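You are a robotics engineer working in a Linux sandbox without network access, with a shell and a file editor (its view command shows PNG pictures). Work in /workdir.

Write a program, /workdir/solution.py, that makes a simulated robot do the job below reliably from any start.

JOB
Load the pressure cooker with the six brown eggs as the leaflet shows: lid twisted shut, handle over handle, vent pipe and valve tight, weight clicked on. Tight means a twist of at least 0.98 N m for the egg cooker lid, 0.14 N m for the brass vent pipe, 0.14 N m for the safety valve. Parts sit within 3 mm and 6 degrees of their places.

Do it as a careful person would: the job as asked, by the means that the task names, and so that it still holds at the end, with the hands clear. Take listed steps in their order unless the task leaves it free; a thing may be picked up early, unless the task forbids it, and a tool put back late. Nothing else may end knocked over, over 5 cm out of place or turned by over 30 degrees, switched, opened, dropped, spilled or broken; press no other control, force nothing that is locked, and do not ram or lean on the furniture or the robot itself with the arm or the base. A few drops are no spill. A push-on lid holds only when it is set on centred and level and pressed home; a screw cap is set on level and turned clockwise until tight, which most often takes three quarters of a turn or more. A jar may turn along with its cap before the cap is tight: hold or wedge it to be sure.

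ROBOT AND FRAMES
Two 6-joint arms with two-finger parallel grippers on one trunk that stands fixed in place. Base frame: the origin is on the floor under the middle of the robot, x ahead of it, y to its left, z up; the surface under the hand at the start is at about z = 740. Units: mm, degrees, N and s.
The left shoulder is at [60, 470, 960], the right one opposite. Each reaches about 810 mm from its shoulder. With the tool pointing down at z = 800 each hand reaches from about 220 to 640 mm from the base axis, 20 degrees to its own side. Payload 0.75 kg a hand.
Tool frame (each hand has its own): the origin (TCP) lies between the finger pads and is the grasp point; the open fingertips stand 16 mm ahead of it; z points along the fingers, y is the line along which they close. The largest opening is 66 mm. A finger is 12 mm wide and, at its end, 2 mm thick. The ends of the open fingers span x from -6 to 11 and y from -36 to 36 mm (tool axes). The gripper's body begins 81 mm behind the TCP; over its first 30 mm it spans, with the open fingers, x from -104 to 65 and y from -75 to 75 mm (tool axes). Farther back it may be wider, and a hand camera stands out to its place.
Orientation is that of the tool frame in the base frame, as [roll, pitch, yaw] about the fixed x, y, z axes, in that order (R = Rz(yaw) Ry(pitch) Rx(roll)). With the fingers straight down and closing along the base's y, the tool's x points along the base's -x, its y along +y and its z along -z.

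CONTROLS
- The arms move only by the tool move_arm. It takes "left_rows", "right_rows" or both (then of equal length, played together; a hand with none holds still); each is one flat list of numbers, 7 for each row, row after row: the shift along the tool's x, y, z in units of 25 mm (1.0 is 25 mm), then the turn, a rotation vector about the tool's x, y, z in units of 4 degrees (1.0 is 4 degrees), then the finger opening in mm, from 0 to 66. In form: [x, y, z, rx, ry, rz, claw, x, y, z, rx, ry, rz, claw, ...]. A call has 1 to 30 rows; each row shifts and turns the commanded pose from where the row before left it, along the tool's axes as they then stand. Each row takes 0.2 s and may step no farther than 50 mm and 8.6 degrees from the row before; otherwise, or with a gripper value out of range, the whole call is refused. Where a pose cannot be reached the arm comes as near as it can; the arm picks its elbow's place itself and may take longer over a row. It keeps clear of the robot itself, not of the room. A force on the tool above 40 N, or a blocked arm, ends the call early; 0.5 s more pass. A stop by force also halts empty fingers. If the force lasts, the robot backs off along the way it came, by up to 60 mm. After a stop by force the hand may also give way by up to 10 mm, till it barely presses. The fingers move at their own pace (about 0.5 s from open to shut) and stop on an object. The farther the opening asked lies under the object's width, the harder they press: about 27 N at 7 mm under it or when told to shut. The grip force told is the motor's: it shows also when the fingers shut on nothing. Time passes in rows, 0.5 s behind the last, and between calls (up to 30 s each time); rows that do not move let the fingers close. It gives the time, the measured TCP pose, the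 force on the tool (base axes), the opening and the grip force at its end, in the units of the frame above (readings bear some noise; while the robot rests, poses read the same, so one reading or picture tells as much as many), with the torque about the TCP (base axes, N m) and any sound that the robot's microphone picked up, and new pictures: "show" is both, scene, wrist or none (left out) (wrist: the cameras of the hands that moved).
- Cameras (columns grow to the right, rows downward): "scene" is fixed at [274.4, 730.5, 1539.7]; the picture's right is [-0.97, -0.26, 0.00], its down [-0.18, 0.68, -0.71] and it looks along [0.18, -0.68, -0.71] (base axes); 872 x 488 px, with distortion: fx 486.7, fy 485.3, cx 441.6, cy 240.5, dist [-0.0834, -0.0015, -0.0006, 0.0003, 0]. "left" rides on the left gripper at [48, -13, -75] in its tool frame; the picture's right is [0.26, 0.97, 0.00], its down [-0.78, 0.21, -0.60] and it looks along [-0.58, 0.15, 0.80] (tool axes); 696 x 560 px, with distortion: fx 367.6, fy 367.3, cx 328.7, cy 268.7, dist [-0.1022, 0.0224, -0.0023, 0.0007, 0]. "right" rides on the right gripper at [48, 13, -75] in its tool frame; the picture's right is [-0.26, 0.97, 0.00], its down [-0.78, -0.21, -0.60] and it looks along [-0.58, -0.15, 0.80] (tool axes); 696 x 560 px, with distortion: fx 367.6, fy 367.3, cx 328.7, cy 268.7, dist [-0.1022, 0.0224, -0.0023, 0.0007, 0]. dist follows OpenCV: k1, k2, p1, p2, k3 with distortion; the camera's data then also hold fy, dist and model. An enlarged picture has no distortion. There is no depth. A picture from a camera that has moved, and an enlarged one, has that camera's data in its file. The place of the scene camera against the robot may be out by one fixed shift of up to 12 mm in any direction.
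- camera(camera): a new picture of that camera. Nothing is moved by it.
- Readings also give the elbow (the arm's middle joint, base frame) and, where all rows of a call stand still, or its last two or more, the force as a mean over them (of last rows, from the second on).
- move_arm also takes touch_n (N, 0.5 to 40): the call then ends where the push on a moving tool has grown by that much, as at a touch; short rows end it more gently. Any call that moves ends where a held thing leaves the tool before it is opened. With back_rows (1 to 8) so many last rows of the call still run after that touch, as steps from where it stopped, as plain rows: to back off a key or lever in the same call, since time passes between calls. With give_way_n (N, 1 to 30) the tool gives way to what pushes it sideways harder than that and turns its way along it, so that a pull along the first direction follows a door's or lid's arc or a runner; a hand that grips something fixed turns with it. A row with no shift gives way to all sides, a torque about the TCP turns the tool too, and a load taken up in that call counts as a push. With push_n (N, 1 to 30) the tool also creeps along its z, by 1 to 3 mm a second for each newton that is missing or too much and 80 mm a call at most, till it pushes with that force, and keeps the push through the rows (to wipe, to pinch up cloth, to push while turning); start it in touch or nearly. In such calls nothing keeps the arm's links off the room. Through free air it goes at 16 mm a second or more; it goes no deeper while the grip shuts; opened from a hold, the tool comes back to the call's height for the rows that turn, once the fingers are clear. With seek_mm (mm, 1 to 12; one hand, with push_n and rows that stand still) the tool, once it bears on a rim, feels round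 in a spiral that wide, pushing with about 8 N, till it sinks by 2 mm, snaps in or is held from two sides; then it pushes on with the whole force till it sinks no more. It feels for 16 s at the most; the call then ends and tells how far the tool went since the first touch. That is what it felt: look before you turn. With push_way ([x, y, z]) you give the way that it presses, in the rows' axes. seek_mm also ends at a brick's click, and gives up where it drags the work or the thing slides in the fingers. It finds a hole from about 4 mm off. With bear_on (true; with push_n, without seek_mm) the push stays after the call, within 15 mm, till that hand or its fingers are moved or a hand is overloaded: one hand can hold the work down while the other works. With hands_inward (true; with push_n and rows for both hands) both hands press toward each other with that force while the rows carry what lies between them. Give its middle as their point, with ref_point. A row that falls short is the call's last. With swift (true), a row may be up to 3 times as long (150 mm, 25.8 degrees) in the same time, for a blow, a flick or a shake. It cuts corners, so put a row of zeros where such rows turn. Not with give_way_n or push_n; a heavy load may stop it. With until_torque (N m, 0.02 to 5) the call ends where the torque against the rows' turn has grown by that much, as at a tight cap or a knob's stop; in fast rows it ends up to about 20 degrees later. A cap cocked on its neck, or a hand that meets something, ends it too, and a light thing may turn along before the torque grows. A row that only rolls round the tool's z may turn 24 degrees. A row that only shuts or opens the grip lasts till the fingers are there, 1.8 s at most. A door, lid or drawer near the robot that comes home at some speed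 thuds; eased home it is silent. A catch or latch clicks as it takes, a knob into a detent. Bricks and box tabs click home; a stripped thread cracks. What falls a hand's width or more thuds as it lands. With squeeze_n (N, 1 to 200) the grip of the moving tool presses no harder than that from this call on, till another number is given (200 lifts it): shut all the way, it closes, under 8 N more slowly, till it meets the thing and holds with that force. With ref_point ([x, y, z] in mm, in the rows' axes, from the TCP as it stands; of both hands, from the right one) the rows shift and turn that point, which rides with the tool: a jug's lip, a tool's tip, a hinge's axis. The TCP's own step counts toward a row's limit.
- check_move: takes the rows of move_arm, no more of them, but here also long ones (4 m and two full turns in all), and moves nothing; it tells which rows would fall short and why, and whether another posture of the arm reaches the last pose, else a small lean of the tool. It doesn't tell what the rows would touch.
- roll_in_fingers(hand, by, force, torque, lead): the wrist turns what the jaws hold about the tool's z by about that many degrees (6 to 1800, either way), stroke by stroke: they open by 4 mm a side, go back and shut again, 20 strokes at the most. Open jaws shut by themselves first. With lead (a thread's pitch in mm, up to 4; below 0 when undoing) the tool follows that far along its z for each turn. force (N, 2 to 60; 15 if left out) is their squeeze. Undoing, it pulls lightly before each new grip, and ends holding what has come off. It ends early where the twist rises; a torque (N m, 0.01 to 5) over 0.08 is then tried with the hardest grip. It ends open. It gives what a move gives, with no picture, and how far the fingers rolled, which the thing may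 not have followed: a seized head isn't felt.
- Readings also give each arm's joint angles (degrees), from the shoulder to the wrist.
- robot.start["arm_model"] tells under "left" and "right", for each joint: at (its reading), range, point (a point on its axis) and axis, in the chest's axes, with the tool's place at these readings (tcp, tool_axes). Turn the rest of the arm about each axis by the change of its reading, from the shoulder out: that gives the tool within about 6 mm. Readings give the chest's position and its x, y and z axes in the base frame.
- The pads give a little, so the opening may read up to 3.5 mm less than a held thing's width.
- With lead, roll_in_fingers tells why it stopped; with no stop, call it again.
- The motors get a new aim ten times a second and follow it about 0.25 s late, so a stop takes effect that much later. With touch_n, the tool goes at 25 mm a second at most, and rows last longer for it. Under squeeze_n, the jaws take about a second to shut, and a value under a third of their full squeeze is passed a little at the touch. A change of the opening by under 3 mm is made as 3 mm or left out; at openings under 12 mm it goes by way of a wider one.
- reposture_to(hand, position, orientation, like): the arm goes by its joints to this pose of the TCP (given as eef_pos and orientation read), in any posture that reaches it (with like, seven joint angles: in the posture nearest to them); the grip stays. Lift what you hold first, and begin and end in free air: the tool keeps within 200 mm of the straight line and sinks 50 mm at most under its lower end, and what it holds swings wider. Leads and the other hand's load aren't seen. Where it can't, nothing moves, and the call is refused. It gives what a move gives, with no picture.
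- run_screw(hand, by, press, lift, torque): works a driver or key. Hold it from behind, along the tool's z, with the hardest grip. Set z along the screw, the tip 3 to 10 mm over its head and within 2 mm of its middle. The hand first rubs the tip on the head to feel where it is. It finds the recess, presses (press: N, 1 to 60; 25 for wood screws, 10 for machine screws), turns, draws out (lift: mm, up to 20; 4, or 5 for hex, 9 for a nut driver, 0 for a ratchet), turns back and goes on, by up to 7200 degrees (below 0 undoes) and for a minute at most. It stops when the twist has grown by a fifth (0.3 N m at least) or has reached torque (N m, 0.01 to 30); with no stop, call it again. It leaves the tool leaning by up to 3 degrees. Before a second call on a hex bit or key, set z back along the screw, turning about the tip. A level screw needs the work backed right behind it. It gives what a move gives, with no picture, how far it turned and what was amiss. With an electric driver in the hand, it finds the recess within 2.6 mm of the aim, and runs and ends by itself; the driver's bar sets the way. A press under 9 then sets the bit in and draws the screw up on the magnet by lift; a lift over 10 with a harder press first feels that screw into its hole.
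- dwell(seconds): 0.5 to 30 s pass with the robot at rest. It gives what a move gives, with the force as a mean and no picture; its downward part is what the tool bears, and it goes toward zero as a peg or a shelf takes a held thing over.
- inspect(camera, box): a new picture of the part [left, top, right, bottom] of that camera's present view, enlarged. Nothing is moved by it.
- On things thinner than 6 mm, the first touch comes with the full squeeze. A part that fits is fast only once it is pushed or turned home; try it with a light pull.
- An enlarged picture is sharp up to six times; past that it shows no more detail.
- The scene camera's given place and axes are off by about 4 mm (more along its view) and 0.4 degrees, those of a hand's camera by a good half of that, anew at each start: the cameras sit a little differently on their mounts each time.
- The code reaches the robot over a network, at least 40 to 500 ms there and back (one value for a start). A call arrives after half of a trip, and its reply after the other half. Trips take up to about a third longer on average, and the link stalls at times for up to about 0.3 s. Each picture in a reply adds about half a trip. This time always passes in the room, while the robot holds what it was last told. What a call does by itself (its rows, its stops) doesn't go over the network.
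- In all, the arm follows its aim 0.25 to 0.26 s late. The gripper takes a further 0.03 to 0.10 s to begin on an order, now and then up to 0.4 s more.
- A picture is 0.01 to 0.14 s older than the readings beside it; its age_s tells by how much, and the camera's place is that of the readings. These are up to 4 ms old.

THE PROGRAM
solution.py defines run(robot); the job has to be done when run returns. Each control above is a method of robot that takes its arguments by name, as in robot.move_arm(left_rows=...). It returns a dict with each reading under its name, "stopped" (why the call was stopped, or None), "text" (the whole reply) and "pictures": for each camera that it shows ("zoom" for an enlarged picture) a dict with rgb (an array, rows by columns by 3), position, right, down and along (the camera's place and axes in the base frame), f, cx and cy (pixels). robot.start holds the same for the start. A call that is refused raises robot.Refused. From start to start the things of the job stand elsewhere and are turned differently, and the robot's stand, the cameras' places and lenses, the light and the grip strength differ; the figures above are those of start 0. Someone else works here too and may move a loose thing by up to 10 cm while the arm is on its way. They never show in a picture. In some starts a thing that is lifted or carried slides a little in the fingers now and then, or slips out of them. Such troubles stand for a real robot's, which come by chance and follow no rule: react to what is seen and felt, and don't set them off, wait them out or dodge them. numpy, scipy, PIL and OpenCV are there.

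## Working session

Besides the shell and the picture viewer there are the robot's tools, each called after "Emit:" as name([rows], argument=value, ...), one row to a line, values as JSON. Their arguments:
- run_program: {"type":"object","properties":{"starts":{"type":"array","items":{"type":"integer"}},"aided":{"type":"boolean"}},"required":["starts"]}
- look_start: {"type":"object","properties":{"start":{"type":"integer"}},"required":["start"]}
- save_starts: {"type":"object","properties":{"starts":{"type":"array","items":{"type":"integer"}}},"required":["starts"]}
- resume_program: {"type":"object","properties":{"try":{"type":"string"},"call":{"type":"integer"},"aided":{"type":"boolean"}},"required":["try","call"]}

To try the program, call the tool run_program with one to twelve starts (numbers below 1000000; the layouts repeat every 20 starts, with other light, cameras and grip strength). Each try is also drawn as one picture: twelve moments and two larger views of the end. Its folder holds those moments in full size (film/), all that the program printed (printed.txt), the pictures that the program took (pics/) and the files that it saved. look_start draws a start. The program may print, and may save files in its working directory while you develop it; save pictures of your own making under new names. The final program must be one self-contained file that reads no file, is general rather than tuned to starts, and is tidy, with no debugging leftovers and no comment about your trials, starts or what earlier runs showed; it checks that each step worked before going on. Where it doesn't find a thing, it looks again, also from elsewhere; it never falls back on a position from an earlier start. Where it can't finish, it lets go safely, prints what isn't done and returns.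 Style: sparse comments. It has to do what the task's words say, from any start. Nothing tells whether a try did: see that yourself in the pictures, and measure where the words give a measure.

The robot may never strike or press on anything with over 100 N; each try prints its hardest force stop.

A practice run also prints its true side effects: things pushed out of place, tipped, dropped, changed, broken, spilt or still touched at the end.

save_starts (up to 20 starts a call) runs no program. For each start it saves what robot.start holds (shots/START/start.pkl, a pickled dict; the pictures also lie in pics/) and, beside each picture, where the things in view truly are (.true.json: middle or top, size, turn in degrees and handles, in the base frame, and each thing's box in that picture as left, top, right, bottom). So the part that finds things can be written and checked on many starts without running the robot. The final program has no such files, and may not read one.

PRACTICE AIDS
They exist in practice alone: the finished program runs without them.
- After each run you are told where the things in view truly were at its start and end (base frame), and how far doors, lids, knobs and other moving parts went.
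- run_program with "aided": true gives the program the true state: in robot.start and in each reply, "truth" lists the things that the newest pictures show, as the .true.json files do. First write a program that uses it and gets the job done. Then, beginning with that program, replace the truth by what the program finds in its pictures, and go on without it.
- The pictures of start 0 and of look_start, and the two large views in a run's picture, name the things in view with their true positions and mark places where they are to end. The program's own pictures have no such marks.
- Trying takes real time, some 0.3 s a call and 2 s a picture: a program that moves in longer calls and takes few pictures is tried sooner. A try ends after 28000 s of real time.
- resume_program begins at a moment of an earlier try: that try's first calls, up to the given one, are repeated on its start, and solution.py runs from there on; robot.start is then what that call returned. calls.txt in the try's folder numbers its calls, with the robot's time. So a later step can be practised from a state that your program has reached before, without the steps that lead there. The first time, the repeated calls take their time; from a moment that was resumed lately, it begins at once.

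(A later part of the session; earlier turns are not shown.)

```bash
cd /workdir && cat src/e_arm.py
```

```text
# ---------------------------------------------------------------- arms

class Arm:
    """Moves the true tool pose: allows for joint offsets, sag and the joints' dead band."""

    JOINTS = [0, 1, 3, 4, 5, 6]
    BAND = np.array([0.27, 0.85, 0.5, 0.17, 0.1, 0.34])
    FLEX = np.array([1.0] * 3 + [0.2] * 3)
    NOISE = np.array([0.55] * 3 + [0.12] * 3)

    def __init__(self, robot, side, world):
        self.robot, self.side, self.world = robot, side, world
        start, model = robot.start, robot.start['arm_model'][side]
        chest = frame(start['chest position'], np.array(start['chest axes']).T)
        self.zero, self.limits, points, axes = (np.array(model[key], float)[self.JOINTS]
                                                for key in ('at', 'range', 'point', 'axis'))
        self.points = apply(chest, points)
        self.axes = axes @ chest[:3, :3].T / norm(axes, axis=1)[:, None]
        self.tool = chest @ frame(model['tcp'], Rotation.from_matrix(np.array(model['tool_axes']).T).as_matrix())
        self.shoulder = self.points[1]
        self.hand = np.sign(self.shoulder[1])
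        self.offset = world.add([1.2, 1.2, 1.2, 2.5, 1.5, 2.0])
        self.flex = world.add(self.FLEX)
        self.seat = world.add([2.2] * 3 + [0.3] * 3)
        self.reading, self.load, self.snapped = self.tool, None, False
        self.read(start)
        camera = start['pictures'][side]
        view = Rotation.from_matrix(np.array([camera['right'], camera['down'], camera['along']]).T).as_matrix()
        self.mount = inverse(self.reading) @ frame(camera['position'], view)
        self.focal, self.centre = camera['f'], np.array([camera['cx'], camera['cy']])
        self.size = np.array(camera['rgb'].shape[1::-1])
        self.jaws = Thing(world, 'fingers', [])
        self.jaws.put(self.pose, 0, 0, 0, 0, self)
        self.jaws.shown, self.opening = False, 66.0
        self.drift = np.r_[0, -0.5, 0, -0.5, 0, 0, self.BAND]
        self.drift_cover = np.diag(np.r_[np.full(6, 0.4), 0.25 * self.BAND] ** 2)
        self.command, self.slack, self.synced = self.reading, np.zeros(6), True
        self.drags = [4.0]
        world.arms.append(self)

    def forward(self, q):
        """Tool pose and Jacobian."""
        chain, axes, points = np.eye(4), np.empty((6, 3)), np.empty((6, 3))
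        for j in range(6):
            axes[j], points[j] = chain[:3, :3] @ self.axes[j], apply(chain, self.points[j])
            turn = rot(self.axes[j] * (q[j] - self.zero[j]))
            chain = chain @ frame(self.points[j] - turn @ self.points[j], turn)
        pose = chain @ self.tool
        return pose, np.vstack([np.radians(np.cross(axes, pose[:3, 3] - points)).T, axes.T])

    def solve(self, pose, q):
        for _ in range(30):
            reached, jacobian = self.forward(q)
            error = between(reached, pose)
            if np.abs(error).max() < 0.02:
                return q
            step = np.linalg.solve(jacobian.T @ jacobian + 1e-4 * np.eye(6), jacobian.T @ error)
            q = q + step * min(1, 25 / np.abs(step).max())
        return None

    def posture(self, pose, margin=0.0):
        """Joint readings that put the true tool at `pose` with the elbow up, or None."""
        wrist = apply(pose, [0, 0, -200]) - self.shoulder
        if not 200 < norm(wrist) < 600 - margin:
            return None
        pose = nudged(pose, -self.world.state[self.flex])
        outward = bearing(wrist)
        seed = np.array([-self.hand * outward, 20, 90, 0, 70, self.hand * wrap(bearing(-pose[:3, 0]) - outward)])
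        q = self.solve(pose, seed)
        if q is None:
            return None
        q = wrap(q - self.world.state[self.offset])
        inside = np.all((q > self.limits[:, 0] + 3) & (q < self.limits[:, 1] - 3))
        return q if inside and q[2] > 15 and q[4] > 15 and abs(q[3]) < 80 else None

    def read(self, reply):
        key = self.side + '_'
        axes = Rotation.from_euler('xyz', reply[key + 'orientation'], degrees=True).as_matrix()
        before, self.reading = self.reading, frame(reply[key + 'eef_pos'], axes)
        way = between(before, self.reading)
        self.world.reset(self.flex, self.FLEX, np.exp(-(norm(way[:3]) + 2 * norm(way[3:])) / 400))
        joints = np.array(reply[key + 'joint angles'], float)[self.JOINTS]
        refined = self.solve(self.reading, joints)
        self.q = joints if refined is None or np.abs(refined - joints).max() > 1 else refined
        self.gap, self.force = reply[key + 'finger_gap'], np.array(reply[key + 'force'])
        self.moment, self.reply = np.array(reply[key + 'moment']), reply  # dev
        self.snapped = self.snapped or 'snap' in reply['text'].partition('heard:')[2]

    def linked(self):
        """True tool pose, and how it depends on the filter's state."""
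        state = self.world.state
        pose, jacobian = self.forward(self.q + state[self.offset])
        link = np.zeros((6, len(state)))
        link[:, self.offset], link[:, self.flex] = jacobian, np.eye(6)
        return nudged(pose, state[self.flex]), link

    @property
    def pose(self):
        return self.linked()[0]

    @property
    def place(self):
        return self.pose[:3, 3]

    def camera_seat(self):
        return nudged(self.mount, self.world.state[self.seat])

    @property
    def camera(self):
        return self.pose @ self.camera_seat()

    def picture(self):
        """A new picture with the fingers masked. They also show how the camera sits."""
        picture = Picture(self.robot.camera(camera=self.side)['pictures'][self.side])
        if self.gap > 62 and not self.load:
            self.jaws.shape = [Wire(on_finger(edge, side, self.gap), closed=False)
                               for edge in FINGER_EDGES for side in (1, -1)]
            self.world.track(self, self.jaws, picture, 0.8)
        return self.masked(picture)

    def enlargement(self, place, pixels_per_mm=2.6):
        seen = apply(inverse(self.camera), place)
        half = self.size / 2 * min(0.95, self.focal / seen[2] / pixels_per_mm)
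        middle = np.clip(self.centre + self.focal * seen[:2] / seen[2], half, self.size - 1 - half)
        box = [int(v) for v in (*(middle - half), *(middle + half))]
        return self.masked(Picture(self.robot.inspect(camera=self.side, box=box)['pictures']['zoom']))

    def masked(self, picture):
        for piece in FINGER_BULK:
            for side in (1, -1):
                picture.block(apply(inverse(self.camera_seat()), on_finger(piece, side, self.gap)))
        return picture

    def learn(self, command, travel):
        """Updates sag and dead band from how far the joints stopped short of their command."""
        back = inverse(self.forward(self.q)[1])
        field = np.minimum(travel / 120 + 0.03, 3) * np.array([1.3] * 3 + [0.2] * 3) ** 2
        keep = np.r_[np.ones(6), np.full(6, np.exp(-travel / 600))]
        self.drift[6:] = self.BAND + keep[6:] * (self.drift[6:] - self.BAND)
        self.drift_cover *= np.outer(keep, keep)
        self.drift_cover[:6, :6] += back * field @ back.T
        self.drift_cover[6:, 6:] += np.diag((1 - keep[6:] ** 2) * (0.25 * self.BAND) ** 2)
        link = np.hstack([np.eye(6), np.diag(self.slack)])
        noise = back * self.NOISE ** 2 @ back.T + np.diag((self.BAND * (np.abs(self.slack) < 1)) ** 2)
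        gain = self.drift_cover @ link.T @ inverse(link @ self.drift_cover @ link.T + noise)
        self.drift += gain @ (command - self.q - link @ self.drift)
        self.drift_cover -= gain @ link @ self.drift_cover

    def loosen(self, degrees):
        self.drift_cover[:6, :6] += np.diag((degrees * np.array([0.2, 1, 1, 0.7, 0.7, 0.2])) ** 2)

    def aim(self, q):
        return q + self.drift[:6] + self.drift[6:] * self.slack

    def resync(self):
        """The robot has set its own aim: the next free move tells where that lies."""
        self.command, self.slack, self.synced = self.reading, np.zeros(6), False

    def send(self, poses, **options):
        """Plays commanded poses. True if the call ran through."""
        for first in range(0, len(poses), 30):
            rows, last = [], self.command
            for pose in poses[first:first + 30]:
                step = both(last[:3, :3].T) @ between(last, pose)
                rows += [*(step[:3] / 25), *(step[3:] / 4), self.opening]
                last = pose
            reply = self.robot.move_arm(**{self.side + '_rows': [float(v) for v in rows]}, **options)
            self.command = last
            for arm in self.world.arms:
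                arm.read(reply)
            stopped = reply['stopped'] or 'out of reach' in reply['text']
            if stopped:
                self.resync()
            if self.load and not self.holding:
                raise Mishap(f'the {self.load.name} slipped out')
            if stopped:
                return False
        return True

    @property
    def holding(self):
        return self.gap > self.held_gap - 5

    @property
    def support(self):
        """Upward force on the hand beyond the friction of a descent."""
        return self.force[2] - np.percentile(self.drags[-9:], 70)

    def follow(self, path, touch=None, **options):
        """Takes the joints along `path`. With `touch`, False if that many newtons hold the hand up."""
        poses, last, start = [self.command], self.q, self.reading
        for q in path:
            self.slack = np.clip(self.slack + (q - last) / 0.12, -1, 1)
            pose, last = self.forward(self.aim(q))[0], q
            step = between(poses[-1], pose)
            parts = int(max(norm(step[:3]) / 48, norm(step[3:]) / 8.3)) + 1
            poses += [nudged(poses[-1], step * k / parts) for k in range(1, parts)] + [pose]
        through = self.send(poses[1:], **options)
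        if not through and touch is None:
            raise Mishap(f'the {self.side} arm was stopped on its way')
        end = self.forward(last)[0]
        way, self.lag = between(start, end), between(self.reading, end)
        if touch is None and self.force @ self.lag[:3] < -250:
            self.relax()
            raise Mishap(f'the {self.side} arm has met something')
        free = through and (touch is None or self.support < touch)
        if free and self.synced:
            self.learn(self.aim(last), norm(way[:3]) + 2 * norm(way[3:]))
            if way[2] < -2 * span(way) - 3 and (touch is None or self.support < 1):
                self.drags.append(self.force[2])
        elif free and touch is None:
            self.command, self.synced = self.forward(self.aim(self.q))[0], True
            self.loosen(0.2)
        return free

    def go(self, pose, speed=40.0, **options):
        """Moves the true tool in a straight line to `pose`, `speed` mm a row at most."""
        goal = self.posture(pose)
        if goal is None:
            raise Mishap(f'the {self.side} hand cannot reach {pose[:3, 3].round()}')
        start, end = self.forward(self.q)[0], self.forward(goal)[0]
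        via = [self.forward(self.q + (goal - self.q) * t)[0] for t in np.linspace(0, 1, 5)]
        turn = sum(norm(between(a, b)[3:]) for a, b in zip(via, via[1:]))
        count = int(1.25 * max(norm(end[:3, 3] - start[:3, 3]) / speed, turn / min(7.5, speed / 3))) + 1
        path = []
        for t in np.arange(1, count + 1) / count:
            t -= 0.04 * np.sin(2 * np.pi * t)
            q = self.q + (goal - self.q) * t
            on_line = self.solve(frame(start[:3, 3] * (1 - t) + end[:3, 3] * t, self.forward(q)[0][:3, :3]), q)
            path.append(q if on_line is None else on_line)
        return self.follow(path, **options)

    def haul(self, poses):
        """Goes through `poses` against the drag of what the hand pushes along."""
        path = [self.posture(pose) for pose in poses]
        if any(q is None for q in path):
            raise Mishap(f'the {self.side} hand cannot follow that path')
        self.follow(path, touch=-np.inf)

    def near(self, pose):
        """`pose`, drawn towards the shoulder as far as it takes to reach it."""
        for _ in range(20):
            if self.posture(pose, 4) is not None:
                break
            pose = moved(pose, 8 * heading(bearing(self.shoulder - pose[:3, 3])))
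        return pose

    def rise(self, height, speed=20.0):
        if height > 0:
            self.go(self.near(moved(self.pose, height * UP)), speed)

    def lower(self, pose, beyond=0.0, step=8.0, touch=3.0):
        """Comes straight down to `pose`, or `beyond` it, in short steps. False where it meets something."""
        height = self.place[2] - pose[2, 3]
        ups = np.linspace(height, -beyond, int(max(height + beyond, 0) / step) + 2)[1:]
        for count, up in enumerate([*ups, *[-beyond] * 3]):
            if count >= len(ups) and self.lag[2] > -2:
                break
            if not self.go(moved(pose, up * UP), 5, touch=touch):
                return False
        return True

    def settle(self, pose, tolerance=1.0):
        """Corrects until the tool stands at `pose`."""
        for _ in range(5):
            error = between(self.pose, pose)
            if span(error) < tolerance and abs(error[2]) < 1.5 * tolerance:
                return
            self.go(pose, 5)

    def relax(self):
        """Takes the strain off the joints, so that the hand stays put when it lets go."""
        if self.synced:
            self.slack = np.zeros(6)
            self.send([self.forward(self.aim(self.q))[0]])

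    def strain(self, rise):
        """Aims so much higher while something may hold the hand. Returns how far it went."""
        before = self.place[2]
        self.go(moved(self.pose, rise * UP), touch=-np.inf)
        return self.place[2] - before

    def press(self, force):
        self.send([self.command] * 12, push_n=force)
        self.resync()

    def roll(self, angle, step=23.0, **options):
        """Turns the wrist alone, clockwise as the hand looks. False if the turn was stopped."""
        rows = int(abs(angle) / step) + 1
        self.slack[5] = -np.sign(angle)
        return self.send([self.command @ flat([0, 0, 0], angle * (k + 1) / rows) for k in range(rows)], **options)

    def carrying(self, place, yaw):
        """The tool pose, with its -x along `yaw`, that holds the load upright at `place`."""
        grip = inverse(self.load.local)
        return flat(place, yaw - bearing(-grip[:3, 0])) @ grip

    def bulk(self, gap):
        """Points all over the hand and its load, in tool axes."""
        load = [apply(self.load.local, solid.points[::3] * [part, part, 1])
                for solid in self.load.solids for part in np.linspace(0.5, 1, 6)] if self.load else []
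        return np.vstack([hand_points(gap), *load])

    def take(self, thing):
        self.load, self.held_gap, self.empty_drags = thing, self.gap, self.drags
        self.drags = [np.median(self.drags[-9:]) - thing.heft]
        self.loosen(0.2 * thing.heft)

    def unload(self):
        self.loosen(0.2 * self.load.heft)
        self.load, self.drags = None, self.empty_drags

    def fingers(self, opening, rows=1, **options):
        self.opening = float(opening)
        self.send([self.command] * rows, **options)

    def shut(self, squeeze):
        self.fingers(0, squeeze_n=squeeze)
        for _ in range(4):
            before = self.gap
            self.fingers(0, 2)
            if abs(self.gap - before) < 0.4:
                break
```

```bash
cd /workdir && cat src/f_cell.py
```

```text
# ---------------------------------------------------------------- looking and handling

class Cell:
    """Both arms and the parts, with what every step needs: looking, reaching, gripping."""

    # x, y (towards the arm's own side), z, yaw and lean of the hand; the first four are always taken
    VIEWS = [(330, 290, 1060, 0, 0), (370, 150, 1050, -35, 8), (450, 250, 1020, -75, 10), (440, 230, 1020, 70, -10),
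             (460, 280, 1050, 0, 0), (350, 400, 1030, 0, 0), (350, 160, 1030, 0, 0), (480, 400, 1030, -40, 0),
             (400, 330, 980, 30, -10), (380, 100, 1040, -60, 5)]

    def __init__(self, robot):
        self.robot, self.world = robot, World()
        world = self.world
        self.left, self.right = Arm(robot, 'left', world), Arm(robot, 'right', world)
        self.pot = Thing(world, 'pot', POT, period=360)
        self.lid = Thing(world, 'lid', LID, period=360, width=27.5, heft=3)
        self.rack = Thing(world, 'rack', RACK, period=60, width=21, heft=1.2)
        self.eggs = [Thing(world, 'egg', EGG, 33, tint=RED, width=42, squeeze=8, heft=0.6) for _ in range(6)]
        self.pipe = Thing(world, 'vent pipe', PIPE, STAND_TOP, tint=YELLOW, width=22.5)
        self.valve = Thing(world, 'safety valve', VALVE, STAND_TOP, 60, RED, width=23.5)
        self.weight = Thing(world, 'weight', WEIGHT, tint=BLACK, width=27, heft=0.7)
        self.parts = [self.pot, self.lid, self.rack, *self.eggs, self.pipe, self.valve, self.weight]
        for part in (self.pipe, self.valve):
            part.stand = Thing(world, 'stand', STAND)
        self.view, self.lost = None, []

    # ------------------------------------------------------------ looking

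    def look(self, arm):
        """Takes a picture and refines all that it shows. Returns the things seen."""
        self.view = arm.picture()
        things = sorted(self.world.present(), key=lambda thing: (not thing.carried, -thing.radius))
        for thing in things:
            thing.disturb(0.1 * thing.carried)
        return [thing for thing in things if thing.watched and self.world.track(arm, thing, self.view)]

    def sees(self, arm, thing=None):
        """Looks, and tells whether the thing or a large part in it shows. The hand's load has to."""
        for _ in range(2):
            seen = self.look(arm)
            if not arm.load or arm.load in seen:
                return any(other is thing or other.holder is thing and other.radius > 50 for other in seen)
        raise Mishap(f'the {arm.load.name} does not sit well in the hand')

    def scan(self, arm, thing, around, reach):
        """Searches the last picture. For a small thing, the patches of its colour are enlarged."""
        if not thing.tint:
            return bool(self.world.search(arm, [thing], self.view, around, reach))
        camera, spots = arm.camera, []
        others = [other for other in self.world.present() if other is not thing and not other.carried]
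        for ray in self.view.patches(thing.tint, 1.5 * thing.radius / norm(around - camera[:3, 3]))[:30]:
            line = apply(camera, np.arange(50, 700, 2)[:, None] * ray / norm(ray))
            heights = np.array([line[:, 2] - BOARD] + [other.distance(line) for other in others])
            hit = (heights.min(0) < 1).argmax()
            under, spot = heights[:, hit].argmin(), line[max(0, hit - int(thing.width / 4))]
            if hit and within_table(spot) and span(spot - around) < reach and not (under and others[under - 1].tint):
                spots.append(spot)
        return any(self.world.tumbled(arm, thing, arm.enlargement(spot), spot) for spot in spots[:3])

    def view_from(self, arm, number):
        x, y, z, yaw, lean = self.VIEWS[number]
        self.travel(arm, down([x, y * arm.hand, z], yaw * arm.hand, lean))

    def survey(self):
        self.park(self.left)
        for arm, kinds in ((self.right, [[self.rack], [self.pot], self.eggs]),
                           (self.left, [[self.lid], [self.valve], [self.weight], [self.pipe]])):
            for number in range(len(self.VIEWS)):
                if number >= 4 and all(thing.base is not None for kind in kinds for thing in kind):
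                    break
                self.view_from(arm, number)
                self.look(arm)
                for kind in kinds:
                    missing = [thing for thing in kind if thing.base is None]
                    if missing and not self.world.search(arm, missing, self.view, arm.place, 400) and number >= 3:
                        self.scan(arm, missing[0], np.r_[arm.place[:2], BOARD], 400)
            self.park(arm)
        missing = [part.name for part in self.parts if part.base is None]
        if missing:
            raise Trouble('not found: ' + ', '.join(missing))
        self.eggs.sort(key=lambda egg: -span(egg.place - self.right.shoulder))
        for part in self.parts:
            part.home = self.footing(part)

    def find(self, arm, thing):
        """Looks at a thing. If it is not where it was, looks around for it and returns False."""
        before = thing.place
        if self.sees(arm, thing):
            return norm(thing.place - before) < 12
        if not self.scan(arm, thing, before, 135):
            self.hunt(arm, thing, before)
        return False

    def hunt(self, arm, thing, around):
        outward = bearing(around - arm.shoulder)
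        for yaw, back in ((0, 50), (70, 50), (-70, 50), (0, 150), (140, 40), (-140, 40), (0, -40)):
            self.travel(arm, arm.near(down([*(around - back * heading(outward + yaw))[:2], 1010], outward + yaw)))
            if self.sees(arm, thing) or self.scan(arm, thing, around, 180):
                return
        for number in range(len(self.VIEWS)):
            self.view_from(arm, number)
            if self.sees(arm, thing) or self.scan(arm, thing, around, 400):
                return
        raise Trouble(f'the {thing.name} cannot be found')

    # ------------------------------------------------------------ getting there

    def travel(self, arm, pose, speed=40.0):
        """Goes up, over everything, and down to `pose`."""
        top = max([BOARD] + [thing.heights()[1] for thing in self.world.present() if not thing.carried])
        height = top + 17 - min((arm.bulk(arm.gap) @ end[2, :3]).min() for end in (arm.pose, pose))
        if span(pose[:3, 3] - arm.place) > 12 or norm(between(arm.pose, pose)[3:]) > 8:
            arm.rise(height - arm.place[2], 0.6 * speed)
            if pose[2, 3] < height:
                arm.go(arm.near(moved(pose, (height - pose[2, 3]) * UP)), speed)
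        arm.go(pose, speed)

    def bring(self, arm, pose, target, speed):
        """Travels to `pose()`, which depends on the target's place, until the target is seen there."""
        for _ in range(4):
            self.travel(arm, pose(), speed)
            if self.find(arm, target):
                return
        raise Mishap(f'the {target.name} does not stay in place')

    def park(self, arm):
        pose = down([260, 400 * arm.hand, 1060], 0)
        if norm(between(arm.pose, pose)) > 15:
            arm.rise(980 - arm.place[2])
            arm.go(pose)

    def watch(self, arm, place, yaw, away=290, height=1020):
        """Brings a free hand to where its camera overlooks `place` along `yaw`."""
        arm.opening = 66.0
        self.travel(arm, arm.near(down([*(place - away * heading(yaw))[:2], height], yaw, 10)))

    def room(self, arm, pose, gap, thing, lift):
        """How far the hand stays from everything else on its way to `pose`; -inf if out of reach."""
        stops = [pose] + [standoff(pose, back) for back in (45, 85) if tilt(pose) > STEEP]
        if any(arm.posture(stop, 8) is None for stop in stops) or arm.posture(moved(pose, lift * UP), 4) is None:
            return -np.inf
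        bulk = arm.bulk(gap)
        points = np.vstack([apply(stop, bulk) + rise * UP for stop in stops for rise in range(0, 121, 20)])
        rooms = [other.distance(points).min() for other in self.world.present()
                 if other not in (thing, thing.stand) and not other.carried]
        return min(apply(pose, bulk[bulk[:, 2] < -40])[:, 2].min() - BOARD, *rooms)

    def choose(self, arm, thing, grips, gap, lift):
        """The first of the grips (poses relative to the thing) that is in reach and has room."""
        rooms = []
        for grip in grips:
            rooms.append(self.room(arm, self.footing(thing) @ grip, gap, thing, lift))
            if rooms[-1] > 6:
                break
        if max(rooms) < 0:
            raise Mishap(f'there is no way to take the {thing.name}')
        return grips[np.argmax(rooms)]

    @staticmethod
    def footing(thing):
        """Level axes at the thing; for a fallen one at its waist, with x towards its top."""
        if thing.fallen:
            return flat(apply(thing.pose, thing.waist), bearing(thing.pose[:3, 2]) * (slant(thing.pose) < 160))
        return flat(thing.place, thing.yaw if thing.period else 0)

    # ------------------------------------------------------------ gripping

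    def reach(self, arm, thing, grips, gap, lift):
        """Brings the open fingers round a thing, looking at it on the way down."""
        fallen = thing.fallen

        def hand(back):
            return standoff(self.footing(thing) @ grip, back)

        for _ in range(5):
            if thing.fallen != fallen:
                break
            grip = self.choose(arm, thing, grips, gap, lift)
            arm.opening = 66.0
            self.travel(arm, arm.near(hand(85)))
            if not self.find(arm, thing) or thing.fallen != fallen:
                continue
            arm.opening = gap
            arm.go(hand(45), 20)
            if not self.find(arm, thing):
                continue
            if arm.lower(hand(0)) or arm.place[2] < hand(0)[2, 3] + 2.5:
                return
            arm.rise(50)
            thing.disturb()
        raise Mishap(f'the hand does not get to the {thing.name}')

    def grasp(self, arm, thing, grips, width, lift):
        self.reach(arm, thing, grips, min(66, width + 16), lift)
        arm.shut(thing.squeeze)
        if abs(arm.gap - width) > 4:
            thing.disturb()
            if thing.tint and not thing.holder:
                self.lose(arm, thing)
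            raise Mishap(f'the grip on the {thing.name} missed')

    def pick(self, arm, thing, grips, lift):
        self.grasp(arm, thing, grips, thing.width, lift)
        if not (thing.holder or thing.fallen):
            thing.home = self.footing(thing)
            if thing.stand:
                thing.stand.put(thing.home, 1.5, 0)
        thing.put(thing.pose, 1.5, 2, 1.5, 1.5, arm)
        arm.take(thing)
        self.note('gripped', thing)  # dev
        arm.rise(lift, 12)
        self.sees(arm)
        self.note('lifted', thing)  # dev

    def release(self, arm, opening, onto=None, shift=1.5, turn=2.0, rise=1.5, lean=0.3):
        """Opens the hand on a thing that has been set down."""
        thing = arm.load
        thing.put(flat(thing.place, thing.yaw), shift, turn, rise, lean, onto)
        arm.unload()
        arm.fingers(opening, 3)

    # ------------------------------------------------------------ putting things right

    def lose(self, arm, thing):
        """Notes a thing that has to be looked for, somewhere under the place where it last was."""
        if thing.tint or span(thing.place - self.pot.place) > 40:
            thing.put(flat([*thing.place[:2], BOARD + thing.rest], thing.yaw), 4, 4, 2, 2)
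        else:
            seat = LID_SEAT if thing is self.lid else FLOOR
            thing.put(flat(self.pot.place + seat * UP, thing.yaw), 5, 4, 5, 3, self.pot)
        thing.shown = not thing.tint
        self.lost.append((arm, thing))

    def home(self, thing):
        return thing.stand.place if thing.stand in self.world.present() else thing.home[:3, 3]

    def set_home(self, arm):
        """Lowers the load upright onto the place it first came from."""
        thing = arm.load
        first = bearing(-(thing.home @ inverse(thing.local))[:3, 0])

        def hand(height, yaw):
            return arm.carrying(self.home(thing) + height * UP, yaw)

        for yaw in sorted(first + np.arange(-180, 180, 15), key=lambda yaw: abs(yaw - first)):
            if self.room(arm, hand(0, yaw), thing.width + 16, thing, 60) > 2:
                break
        else:
            raise Mishap(f'there is no room to put the {thing.name} back')
        self.travel(arm, arm.near(hand(55, yaw)), 20)
        for attempt in range(3):
            self.look(arm)
            arm.go(hand(28, yaw), 8)
            self.look(arm)
            self.note('over home', thing)  # dev
            if arm.lower(hand(13, yaw)):
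                arm.settle(hand(12, yaw))
                arm.lower(hand(0, yaw), 6, 3)
            self.note(f'home {thing.place - self.home(thing)}', thing)  # dev
            if not thing.stand or thing.place[2] < self.home(thing)[2] + STUD / 2:
                return

    def let_go(self, arm):
        if arm.load:
            self.lose(arm, arm.load)
            arm.unload()
        arm.relax()
        arm.fingers(min(66, max(arm.gap + 16, 36)), 3)
        arm.rise(min(60, 1000 - arm.place[2]), 10)
        arm.opening = 66.0

    def recover(self):
        """Leaves both hands empty and clear of the work."""
        for arm in (self.right, self.left):
            try:
                if arm.load and arm.holding:
                    self.set_home(arm)
            except Mishap:
                with suppress(Mishap):
                    arm.lower(moved(arm.pose, (BOARD - arm.load.heights()[0]) * UP))
            self.let_go(arm)
            self.park(arm)

    def retrieve(self):
        """Finds what got lost, and stands up what has fallen."""
        for _ in range(5):
            while self.lost:
                arm, thing = self.lost[-1]
                self.hunt(arm, thing, thing.place)
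                thing.shown = True
                self.lost.pop()
                self.note('found', thing)  # dev
                if not thing.fallen:
                    self.park(arm)
            for thing in self.parts:
                if thing.fallen:
                    self.stand_up(self.right if thing in self.eggs else self.left, thing)
                    break
            else:
                return
        raise Mishap('a part stays on its side')

    def stand_up(self, arm, thing):
        """Takes a fallen thing home upright, or else lays it on a clear place from where that can be done."""
        angle, footing = slant(thing.pose), self.footing(thing)

        def grip(lean, flip=0):
            return down([0, 0, 0], 180, lean) @ flat([0, 0, 0.17 * thing.width - 17.5], flip) @ frame([-3, 0, 0])

        def free(pose):
            return self.room(arm, pose, thing.width + 16, thing, 60) > 5

        leans = sorted(range(-45, 56, 5), key=lambda lean: abs(lean - min(angle / 2 + 5, 50)))
        takes = [(flat([0, 0, 0], turn), grip(lean, flip)) for flip in (0, 180) for lean in leans
                 for turn in range(0, 360, 360 if angle < 160 else 45)]
        takes = [(turn, held) for turn, held in takes if free(footing @ turn @ held)]
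        upright = [flat(self.home(thing) + thing.waist, yaw) @ frame(axes=rot([0, -angle, 0]))
                   for yaw in range(0, 360, 20)]
        for (turn, held), goal in product(takes, upright):
            if free(goal @ held):
                print('stand up', angle, tilt(held), tilt(goal @ held))  # dev
                self.pick(arm, thing, [turn @ held], 50)
                self.set_home(arm)
                return self.let_go(arm)
        vacant = (self.rack if arm is self.right else self.lid).home[:3, 3] + thing.width / 2 * UP
        for yaw, offset in product((0, 20, -20, 40, -40, 60, -60), sorted(grid(50, 50), key=norm)):
            lying = flat(vacant + offset, bearing(arm.shoulder - vacant) + yaw)
            if all(free(lying @ flat([0, 0, 0], play) @ grip(50)) for play in (-20, 20)):
                for turn, held in takes:
                    goal = lying @ frame(axes=rot([0, 90 - angle, 0])) @ held
                    if free(goal):
                        print('lay down', angle, tilt(held), tilt(goal), lying[:3, 3], yaw)  # dev
                        self.pick(arm, thing, [turn @ held], 50)
                        self.travel(arm, moved(goal, 30 * UP), 20)
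                        arm.lower(goal, 8, 4)
                        return self.let_go(arm)
        raise Trouble(f'the fallen {thing.name} cannot be taken')
```

```bash
cd /workdir && cat src/g_job.py src/z_run.py; cat whole.py; cat res.sh; cat build.py
```

```text
# ---------------------------------------------------------------- the job

class Job(Cell):
    HITCH, PIVOT = 178.0, 30.0
    EGG_LEAN, EGG_SEAT = -6.0, 17.2
    TWIST, LEVER = 25.5, 150.0
    TIGHT = 0.2

    def work(self):
        steps = [('finding the parts', self.survey), ('the rack into the pot', self.load_rack),
                 *[(f'egg {k + 1} into the rack', partial(self.load_egg, k)) for k in range(6)],
                 ('the lid onto the pot', self.put_lid_on), ('twisting the lid shut', self.shut_lid),
                 ('screwing the vent pipe in', partial(self.screw_in, self.pipe, CENTRE_BOSS)),
                 ('screwing the safety valve in', partial(self.screw_in, self.valve, VALVE_BOSS)),
                 ('clicking the weight on', self.fit_weight)]
        steps = steps[self.done:]  # dev
        try:
            while steps:
                self.persist(steps[0][1])
                steps.pop(0)
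                self.mark(steps)  # dev
        except (Trouble, self.robot.Refused) as trouble:
            print(f'Stopped: {trouble}. Not done: ' + ', '.join(name for name, _ in steps))
        for _ in range(3):
            with suppress(Trouble, self.robot.Refused):
                return self.recover()
        print('Not done: taking the hands clear')

    def persist(self, step):
        for self.attempt in range(7):
            try:
                if self.attempt:
                    self.recover()
                    self.retrieve()
                return step()
            except Mishap as mishap:
                print(f'Again: {mishap}')
        raise Trouble('too many attempts')

    def demand(self, met, fault):
        """A fine tolerance is worth two more attempts; after them the fault is only told."""
        if not met and self.attempt < 2:
            raise Mishap(fault)
        if not met:
            print(f'Not right: {fault}')

    # ------------------------------------------------------------ sliding the pot

    def station(self, arm, reach, others):
        """The free place nearest to the pot where `arm` reaches all over it."""
        ring = np.vstack([lathe([(95, z)], 36) for z in (5, 17, 30)])
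        stands = np.array([part.home[:3, 3] for part in (*self.eggs, self.pipe, self.valve)])
        places = [np.array([x, y, BOARD]) for x in stands[:, 0].min() + np.arange(55, 160, 5)
                  for y in range(-300, 301, 5)]
        for place in sorted(places, key=lambda place: span(place - self.pot.place)
                            + 12 * max(0, span(place - arm.shoulder) - reach)):
            if (min(span(place - stand) for stand in stands) > 130
                    and min(thing.distance(ring + place).min() for thing in others) > 14):
                return place
        raise Trouble('there is no room for the pot')

    def grip_pot(self):
        grips = [down([self.HITCH, 0, 76], 180, lean) for lean in (0, -12, -24, 12)]
        self.grasp(self.right, self.pot, grips, 29, 30)
        self.hitch = inverse(self.right.pose) @ self.pot.pose

    def slide_pot(self, place, yaw=None):
        """Slides the gripped pot like a trailer: along its handle, or about a point just beyond its middle."""
        arm, pot = self.right, self.pot

        def pivot():
            return pot.place - self.PIVOT * heading(pot.yaw)

        def move(shift, turn):
            start, centre = flat([*pot.place[:2], BOARD], pot.yaw) @ inverse(self.hitch), pivot()
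            count = int(max(span(shift) / 10, abs(turn) / 3)) + 1
            poses = [moved(turned(start, centre, turn * k / count * UP), shift * k / count) for k in range(1, count + 1)]
            arm.haul(poses)
            if span(arm.lag) > 5:
                arm.haul([moved(poses[-1], arm.lag[:3] * [part, part, 0]) for part in (0.5, 1)])
            reached = arm.pose @ self.hitch
            pot.put(flat([*reached[:2, 3], BOARD], bearing(reached[:3, 0])), 5, 3, 0.4, 0.4)

        way = place - self.PIVOT * heading(pot.yaw if yaw is None else yaw) - pivot()
        if span(way) > 15:
            move(np.zeros(3), wrap(bearing(way) - pot.yaw, 180))
            move(heading(pot.yaw) * (way @ heading(pot.yaw)), 0)
        if yaw is not None:
            move(np.zeros(3), wrap(yaw - pot.yaw))
        arm.relax()
        arm.fingers(56, 2)
        arm.rise(90)
        yaw = pot.yaw - 180
        self.travel(arm, arm.near(down([*(pot.place - 170 * heading(yaw))[:2], 1020], yaw, 5)))
        self.find(arm, pot)
        self.note('slid', pot)  # dev

    def fetch_pot(self):
        """Brings the pot within the right arm's reach."""
        for _ in range(3):
            if span(self.pot.place - self.right.shoulder) < 548:
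                return
            others = [thing for thing in (self.lid, self.rack, self.weight, *self.eggs) if not thing.holder]
            place = self.station(self.right, 522, others)
            if span(place - self.pot.place) < 22:
                return
            self.grip_pot()
            self.slide_pot(place)
        raise Trouble('the pot does not come within reach')

    # ------------------------------------------------------------ rack and eggs

    def load_rack(self):
        arm, rack, pot = self.right, self.rack, self.pot
        self.fetch_pot()
        outward = bearing(rack.place - arm.shoulder) - rack.yaw
        grips = [down([0, 0, 86], outward + turn, lean) @ frame([-3, 0, 0])
                 for lean in (0, 12, 24) for turn in (0, 30, -30)]
        self.pick(arm, rack, grips, 120)
        self.watch(self.left, pot.place, -75)
        self.find(self.left, pot)
        yaw = rack.yaw + wrap(pot.yaw + 30 - rack.yaw, 60) - pot.yaw

        def hand(height):
            return flat(pot.place + height * UP, pot.yaw + yaw) @ inverse(rack.local)

        self.travel(arm, hand(POT_TOP + 35), 25)
        self.sees(arm)
        if not self.find(self.left, pot):
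            raise Mishap('the pot was moved')
        if arm.lower(hand(60)):
            self.sees(arm)
            arm.lower(hand(FLOOR), 10)
        self.sees(arm)
        self.note('set down', rack)  # dev
        if rack.place[2] > BOARD + FLOOR + 6:
            raise Mishap('the rack does not go down into the pot')
        self.release(arm, 45, pot)
        rack.put(flat([*rack.place[:2], pot.place[2] + FLOOR], rack.yaw), 1.5, 2, 0.5, 0.2, pot)
        arm.rise(90)
        self.look(self.left)
        self.park(self.left)
        seen = rack in self.look(arm)
        self.note(f'left {rack.local[:3, 3]} {wrap(rack.yaw - pot.yaw - 30, 60):.1f}', rack)  # dev
        self.note('left', pot)  # dev
        self.demand(seen and span(rack.place - pot.place) < 2.3 and abs(wrap(rack.yaw - pot.yaw - 30, 60)) < 2.5,
                    'the rack is not centred in the pot')

    def hole(self, number):
        """Where an egg sits, and the way from there to the pot's middle."""
        first = self.pot.yaw + wrap(self.rack.yaw - self.pot.yaw - 30, 60) + 30
        way = heading(first + 60 * number)
        return self.rack.place + HOLE_RING * way + (PLATE + self.EGG_SEAT) * UP, bearing(-way)

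    def load_egg(self, number):
        arm, egg = self.right, self.eggs[number]
        self.fetch_pot()
        outward = bearing(egg.place - arm.shoulder)
        roll = wrap(self.hole(number)[1] - bearing(self.pot.place - arm.shoulder))
        yaws = sorted(range(0, 360, 15), key=lambda yaw: abs(wrap(yaw - outward) - np.clip(roll, -130, 130)))
        grips = [down([0, 0, -1.5], yaw, self.EGG_LEAN) @ frame([-3, 0, -11.5]) for yaw in yaws]
        self.pick(arm, egg, grips, 45)

        def hand(height):
            place, yaw = self.hole(number)
            pose = down([0, 0, 0], yaw, self.EGG_LEAN)
            if tilt(pose @ egg.local) > 4:
                return arm.carrying(place + height * UP, yaw)
            return moved(pose, place + height * UP - apply(pose, egg.local[:3, 3]))

        self.bring(arm, partial(hand, 100), self.pot, 28)
        self.bring(arm, partial(hand, 55), self.pot, 12)
        self.note('over', egg)  # dev
        if tilt(hand(0)) > 16:
            raise Mishap('the egg has turned in the fingers')
        if arm.lower(hand(10)):
            arm.lower(hand(0), 1, 4)
        self.note(f'set down {egg.place - self.hole(number)[0]}', egg)  # dev
        if norm(egg.place - self.hole(number)[0]) > 5:
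            self.sees(arm)
            if norm(egg.place - self.hole(number)[0]) > 5:
                raise Mishap('the egg does not go into its hole')
        self.release(arm, 50, self.rack, lean=2)
        self.rack.disturb(0.2)
        arm.rise(8, 5)
        arm.rise(90, 10)
        seen = egg in self.look(arm)
        self.note(f'left {seen} {egg.place - self.hole(number)[0]}', egg)  # dev
        self.demand(seen and norm(egg.place - self.hole(number)[0]) < 3 and tilt(egg.pose) < 6,
                    f'egg {number + 1} does not sit upright in its hole')

    # ------------------------------------------------------------ the lid

    def twist(self):
        """How far the lid's handle still stands from the pot's."""
        return wrap(self.lid.yaw - self.pot.yaw)

    def put_lid_on(self):
        """The left hand lifts the lid out of the way, and the right slides the pot under it."""
        arm, lid, pot = self.left, self.lid, self.pot
        place = self.station(arm, 535, [self.weight])
        yaw = bearing(self.right.shoulder - place) + 25
        away = span(place - pot.place) > 35 or abs(wrap(pot.yaw - yaw)) > 20
        if away:
            self.grip_pot()
        grips = [down([65, 0, 40.5], 0, lean) @ frame([-3, 0, -12]) for lean in (15, 25)]
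        self.pick(arm, lid, grips, 60 if lid.holder else 150)
        if away:
            self.slide_pot(place, yaw)
        self.watch(self.right, pot.place, pot.yaw + 150, 250, 980)
        self.find(self.right, pot)

        def hand(height):
            return flat(pot.place + (LID_SEAT + height) * UP, pot.yaw + self.TWIST) @ inverse(lid.local)

        arm.go(arm.near(hand(65)), 20)
        arm.go(hand(40), 8)
        self.sees(arm)
        if not self.find(self.right, pot):
            raise Mishap('the pot was moved')
        self.note('over', lid)  # dev
        arm.lower(hand(22))
        self.look(self.right)
        self.note('close', lid)  # dev
        arm.settle(hand(14))
        arm.lower(hand(0), 6, 5)
        self.note('set down', lid)  # dev
        self.release(arm, 50, pot, 1.5, 1.5, 3, 1.5)
        arm.rise(70, 10)
        seen = lid in self.look(self.right) + self.look(arm)
        self.note(f'released {lid.local[:3, 3]} {self.twist():.1f}', lid)  # dev
        self.note('released', pot)  # dev
        self.demand(seen and span(lid.local[:3, 3]) < 7 and lid.local[2, 3] < LID_SEAT + 4 and tilt(lid.local) < 1.6
                    and abs(self.twist() - self.TWIST) < 2.8, 'the lid does not sit on the pot')
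        self.world.pin(lid, LID_SEAT * UP)

    def turn_lid(self):
        """The left hand holds the pot's ear while the right pushes the lid's handle round."""
        arm, lid, pot = self.right, self.lid, self.pot
        ears = [down([-117, 0, 79], 0, lean) @ frame([-3, 0, -13]) for lean in (25, 35)]
        self.grasp(self.left, pot, ears, 59, 45)
        self.reach(arm, lid, [down([self.LEVER, 0, 36], 180, lean) for lean in (0, 12, 24)], 44, 45)
        start, centre, turn = arm.pose, pot.place, self.twist() + 6
        self.note('ready', lid)  # dev
        arm.haul([turned(start, centre, -angle * UP) for angle in np.linspace(0, turn, 25)[1:]])
        self.note('turning', lid)  # dev
        self.note('turning', pot)  # dev
        lid.put(pot.pose @ flat(LID_SEAT * UP, 3), 0.5, 3, 0.5, 0.2, pot)
        pot.disturb()
        arm.relax()
        arm.fingers(66)
        self.left.fingers(66, 2)
        self.left.rise(70)
        arm.rise(60)
        self.look(self.left)
        self.look(arm)
        self.note('turned', lid)  # dev
        self.note('turned', pot)  # dev

    def scissors(self, radius=140.0, roll=14.0):
        """The grip across both handles, rolled so that it can press the lid's past the pot's."""
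        tips = np.array([radius, (radius * np.radians(self.twist()) + 6) / 2, 79])
        return [turned(down(tips, 180, lean) @ frame([-3, 0, -17.5]), tips, [roll, 0, 0]) for lean in (0, 12)]

    def shut_lid(self):
        arm, lid, pot = self.right, self.lid, self.pot
        for _ in range(3):
            if self.twist() > 8:
                self.turn_lid()
        self.reach(arm, pot, self.scissors(), 66, 45)
        arm.shut(20)
        arm.relax()
        arm.shut(20)
        twist = (arm.gap - 38.4) / 2.5
        self.note(f'tight {twist}', lid)  # dev
        self.note('tight', pot)  # dev
        arm.fingers(66, 2)
        arm.rise(85)
        if not -2.6 < twist < 5.5:
            print('Not right: the lid does not come tight with its handle over the pot\'s')
        self.seal(twist)
        self.find(arm, lid)
        self.park(arm)

    def seal(self, twist):
        """From now on the lid stands for the whole cooker."""
        lid, pot = self.lid, self.pot
        lid.put(flat([*lid.place[:2], BOARD + LID_SEAT], pot.yaw + twist), 3, 3, 0.5)
        pot.put(lid.pose @ flat(-LID_SEAT * UP, -twist), 0, 0, 0, 0, lid)
        lid.rest, pot.watched = LID_SEAT, False
        for thing in (self.rack, *self.eggs):
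            thing.shown = False

    # ------------------------------------------------------------ pipe, valve and weight

    def boss(self, at):
        return apply(self.lid.pose, at)

    def insert(self, at, turn, entry, rest):
        """Lowers the held part over a boss. It touches at the height `entry` and should sink to `rest`."""
        arm, part = self.left, self.left.load

        def hand(height, aside=0):
            place = self.boss(at)
            return arm.carrying(place + height * UP + aside, bearing(place - arm.shoulder) + turn)

        self.bring(arm, partial(hand, entry + 50), self.lid, 25)
        for attempt in range(5):
            self.bring(arm, partial(hand, entry + 22), self.lid, 8)
            self.note('over', part)  # dev
            self.note('over', self.lid)  # dev
            aside = 1.5 * (attempt > 1) * heading(120 * attempt)
            arm.lower(hand(entry + 4, aside), step=6)
            arm.settle(hand(entry + 3, aside))
            arm.lower(hand(rest, aside), 8, 3, 4)
            self.note(f'in {part.place - self.boss(at)}', part)  # dev
            if part.place[2] - self.boss(at)[2] < (entry + rest) / 2:
                return
        raise Mishap(f'the {part.name} does not go in')

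    def collar_grips(self, part):
        outward = bearing(part.place - self.left.shoulder) - bearing(self.footing(part)[:3, 0])
        yaws = sorted(range(30, 360, 60), key=lambda yaw: abs(wrap(yaw - outward - 40)))
        return [down([0, 0, 2], yaw) @ frame([-0.7, 0, -17.5]) for yaw in yaws]

    def stroke(self, speed):
        """Turns the gripped part as far as the wrist goes. True if it is tight."""
        arm = self.left
        if arm.roll(60 * ((arm.q[5] + 164) // 60), speed, until_torque=self.TIGHT):
            return False
        arm.roll(-1)
        before = arm.q[5]
        return not arm.roll(8, 1, until_torque=self.TIGHT) and before - arm.q[5] < 4

    def start_screw(self, part, at):
        arm = self.left
        self.pick(arm, part, self.collar_grips(part), 40)
        for _ in range(3):
            self.insert(at, 150, STUD, 4.5)
            if tilt(part.local) > 4:
                raise Mishap(f'the {part.name} has turned in the fingers')
            self.stroke(12)
            self.lid.disturb(0.3)
            self.sees(arm)
            self.note(f'started {part.place - self.boss(at)}', part)  # dev
            if part.place[2] - self.boss(at)[2] < 5 or arm.strain(9) < 4:
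                arm.relax()
                self.release(arm, 36, self.lid)
                return
        raise Mishap(f'the thread of the {part.name} does not take')

    def screw_in(self, part, at):
        arm, lid = self.left, self.lid
        if part.holder is lid:
            self.reach(arm, part, self.collar_grips(part), 36, 40)
        else:
            self.start_screw(part, at)
        for _ in range(9):
            part.put(flat(self.boss(at) + 1.5 * UP, bearing(arm.pose[:3, 1])), 0.5, 3, 1.5, holder=lid)
            arm.roll(-60 * ((168 - arm.q[5]) // 60))
            lid.disturb(0.6)
            if part not in self.look(arm):
                raise Mishap(f'the {part.name} is not between the fingers')
            tips = [*part.place[:2], self.boss(at)[2] + 2.5]
            arm.settle(down(tips, bearing(-arm.pose[:3, 0])) @ frame([-0.5, 0, -17.5]))
            arm.relax()
            arm.shut(200)
            if abs(arm.gap - part.width) > 4:
                raise Mishap(f'the grip on the {part.name} missed')
            tight = self.stroke(3.5)
            self.note(f'turn {tight}', part)  # dev
            arm.relax()
            arm.fingers(36)
            if tight:
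                break
        else:
            raise Trouble(f'the {part.name} does not get tight')
        part.put(flat(self.boss(at), bearing(arm.pose[:3, 1])), 0.5, 3, 1.5, holder=lid)
        arm.rise(70)
        lid.disturb(2.5)
        self.find(arm, lid)
        self.note(f'tight {part.place - self.boss(at)}', part)  # dev
        self.note('tight', lid)  # dev
        self.demand(norm(part.place - self.boss(at)) < 2.5, f'the {part.name} is not down on its boss')

    def fit_weight(self):
        arm, weight = self.left, self.weight
        if weight.holder is not self.lid:
            outward = bearing(weight.place - arm.shoulder)
            yaws = sorted(range(0, 360, 15), key=lambda yaw: abs(wrap(yaw - outward)))
            grips = [down([0, 0, height], yaw, lean) @ frame([-1.5, 0, -17.5])
                     for lean in (0, 15, 30) for height in (7, 13) for yaw in yaws]
            self.pick(arm, weight, grips, 40)
            arm.snapped = False
            self.insert(CENTRE_BOSS, 40, PIPE_TOP, 15)
            self.release(arm, 44, self.lid, 0.7, 2, 2)
            arm.rise(50)

        def hand(height):
            top = self.boss(CENTRE_BOSS)
            top[2] = weight.heights()[1] + height
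            return down(top, bearing(top - arm.shoulder)) @ frame([-3, 0, -17.5])

        for force in (27, 30, 33):
            self.bring(arm, partial(hand, 30), self.lid, 20)
            arm.fingers(0, 3)
            arm.lower(hand(4))
            arm.settle(hand(3))
            arm.lower(hand(0), 6, 3)
            self.note('to press', weight)  # dev
            arm.press(force)
            self.note('pressed', weight)  # dev
            arm.rise(100)
            if arm.snapped:
                break
        else:
            raise Trouble('the weight does not click')
        self.find(arm, self.lid)
        self.note(f'end {weight.place - self.boss(CENTRE_BOSS)}', weight)  # dev


def run(robot):
    Job(robot).work()
import sys; sys.path.insert(0,'/workdir')
from dbg import *
def run(robot): main(robot,Job.work,Job)
#!/bin/bash
# res.sh RUN CK [job expr] : makes solution.py resume from a checkpoint
cat > solution.py <<F
import sys; sys.path.insert(0,'/workdir')
from dbg import *
def run(robot): main(robot,${3:-Job.work},Job,'/workdir/runs/$1/ck_$2.pkl')
F
python3 -c "
from dbg import *
print('call',load('/workdir/runs/$1/ck_$2.pkl')[1])"
import glob,sys
s=''.join(open(f).read() for f in sorted(glob.glob('/workdir/src/*.py')))
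open('/workdir/core.py','w').write(s)
open('/workdir/final.py','w').write(''.join(l for l in s.splitlines(True) if not l.rstrip().endswith('# dev')))
```

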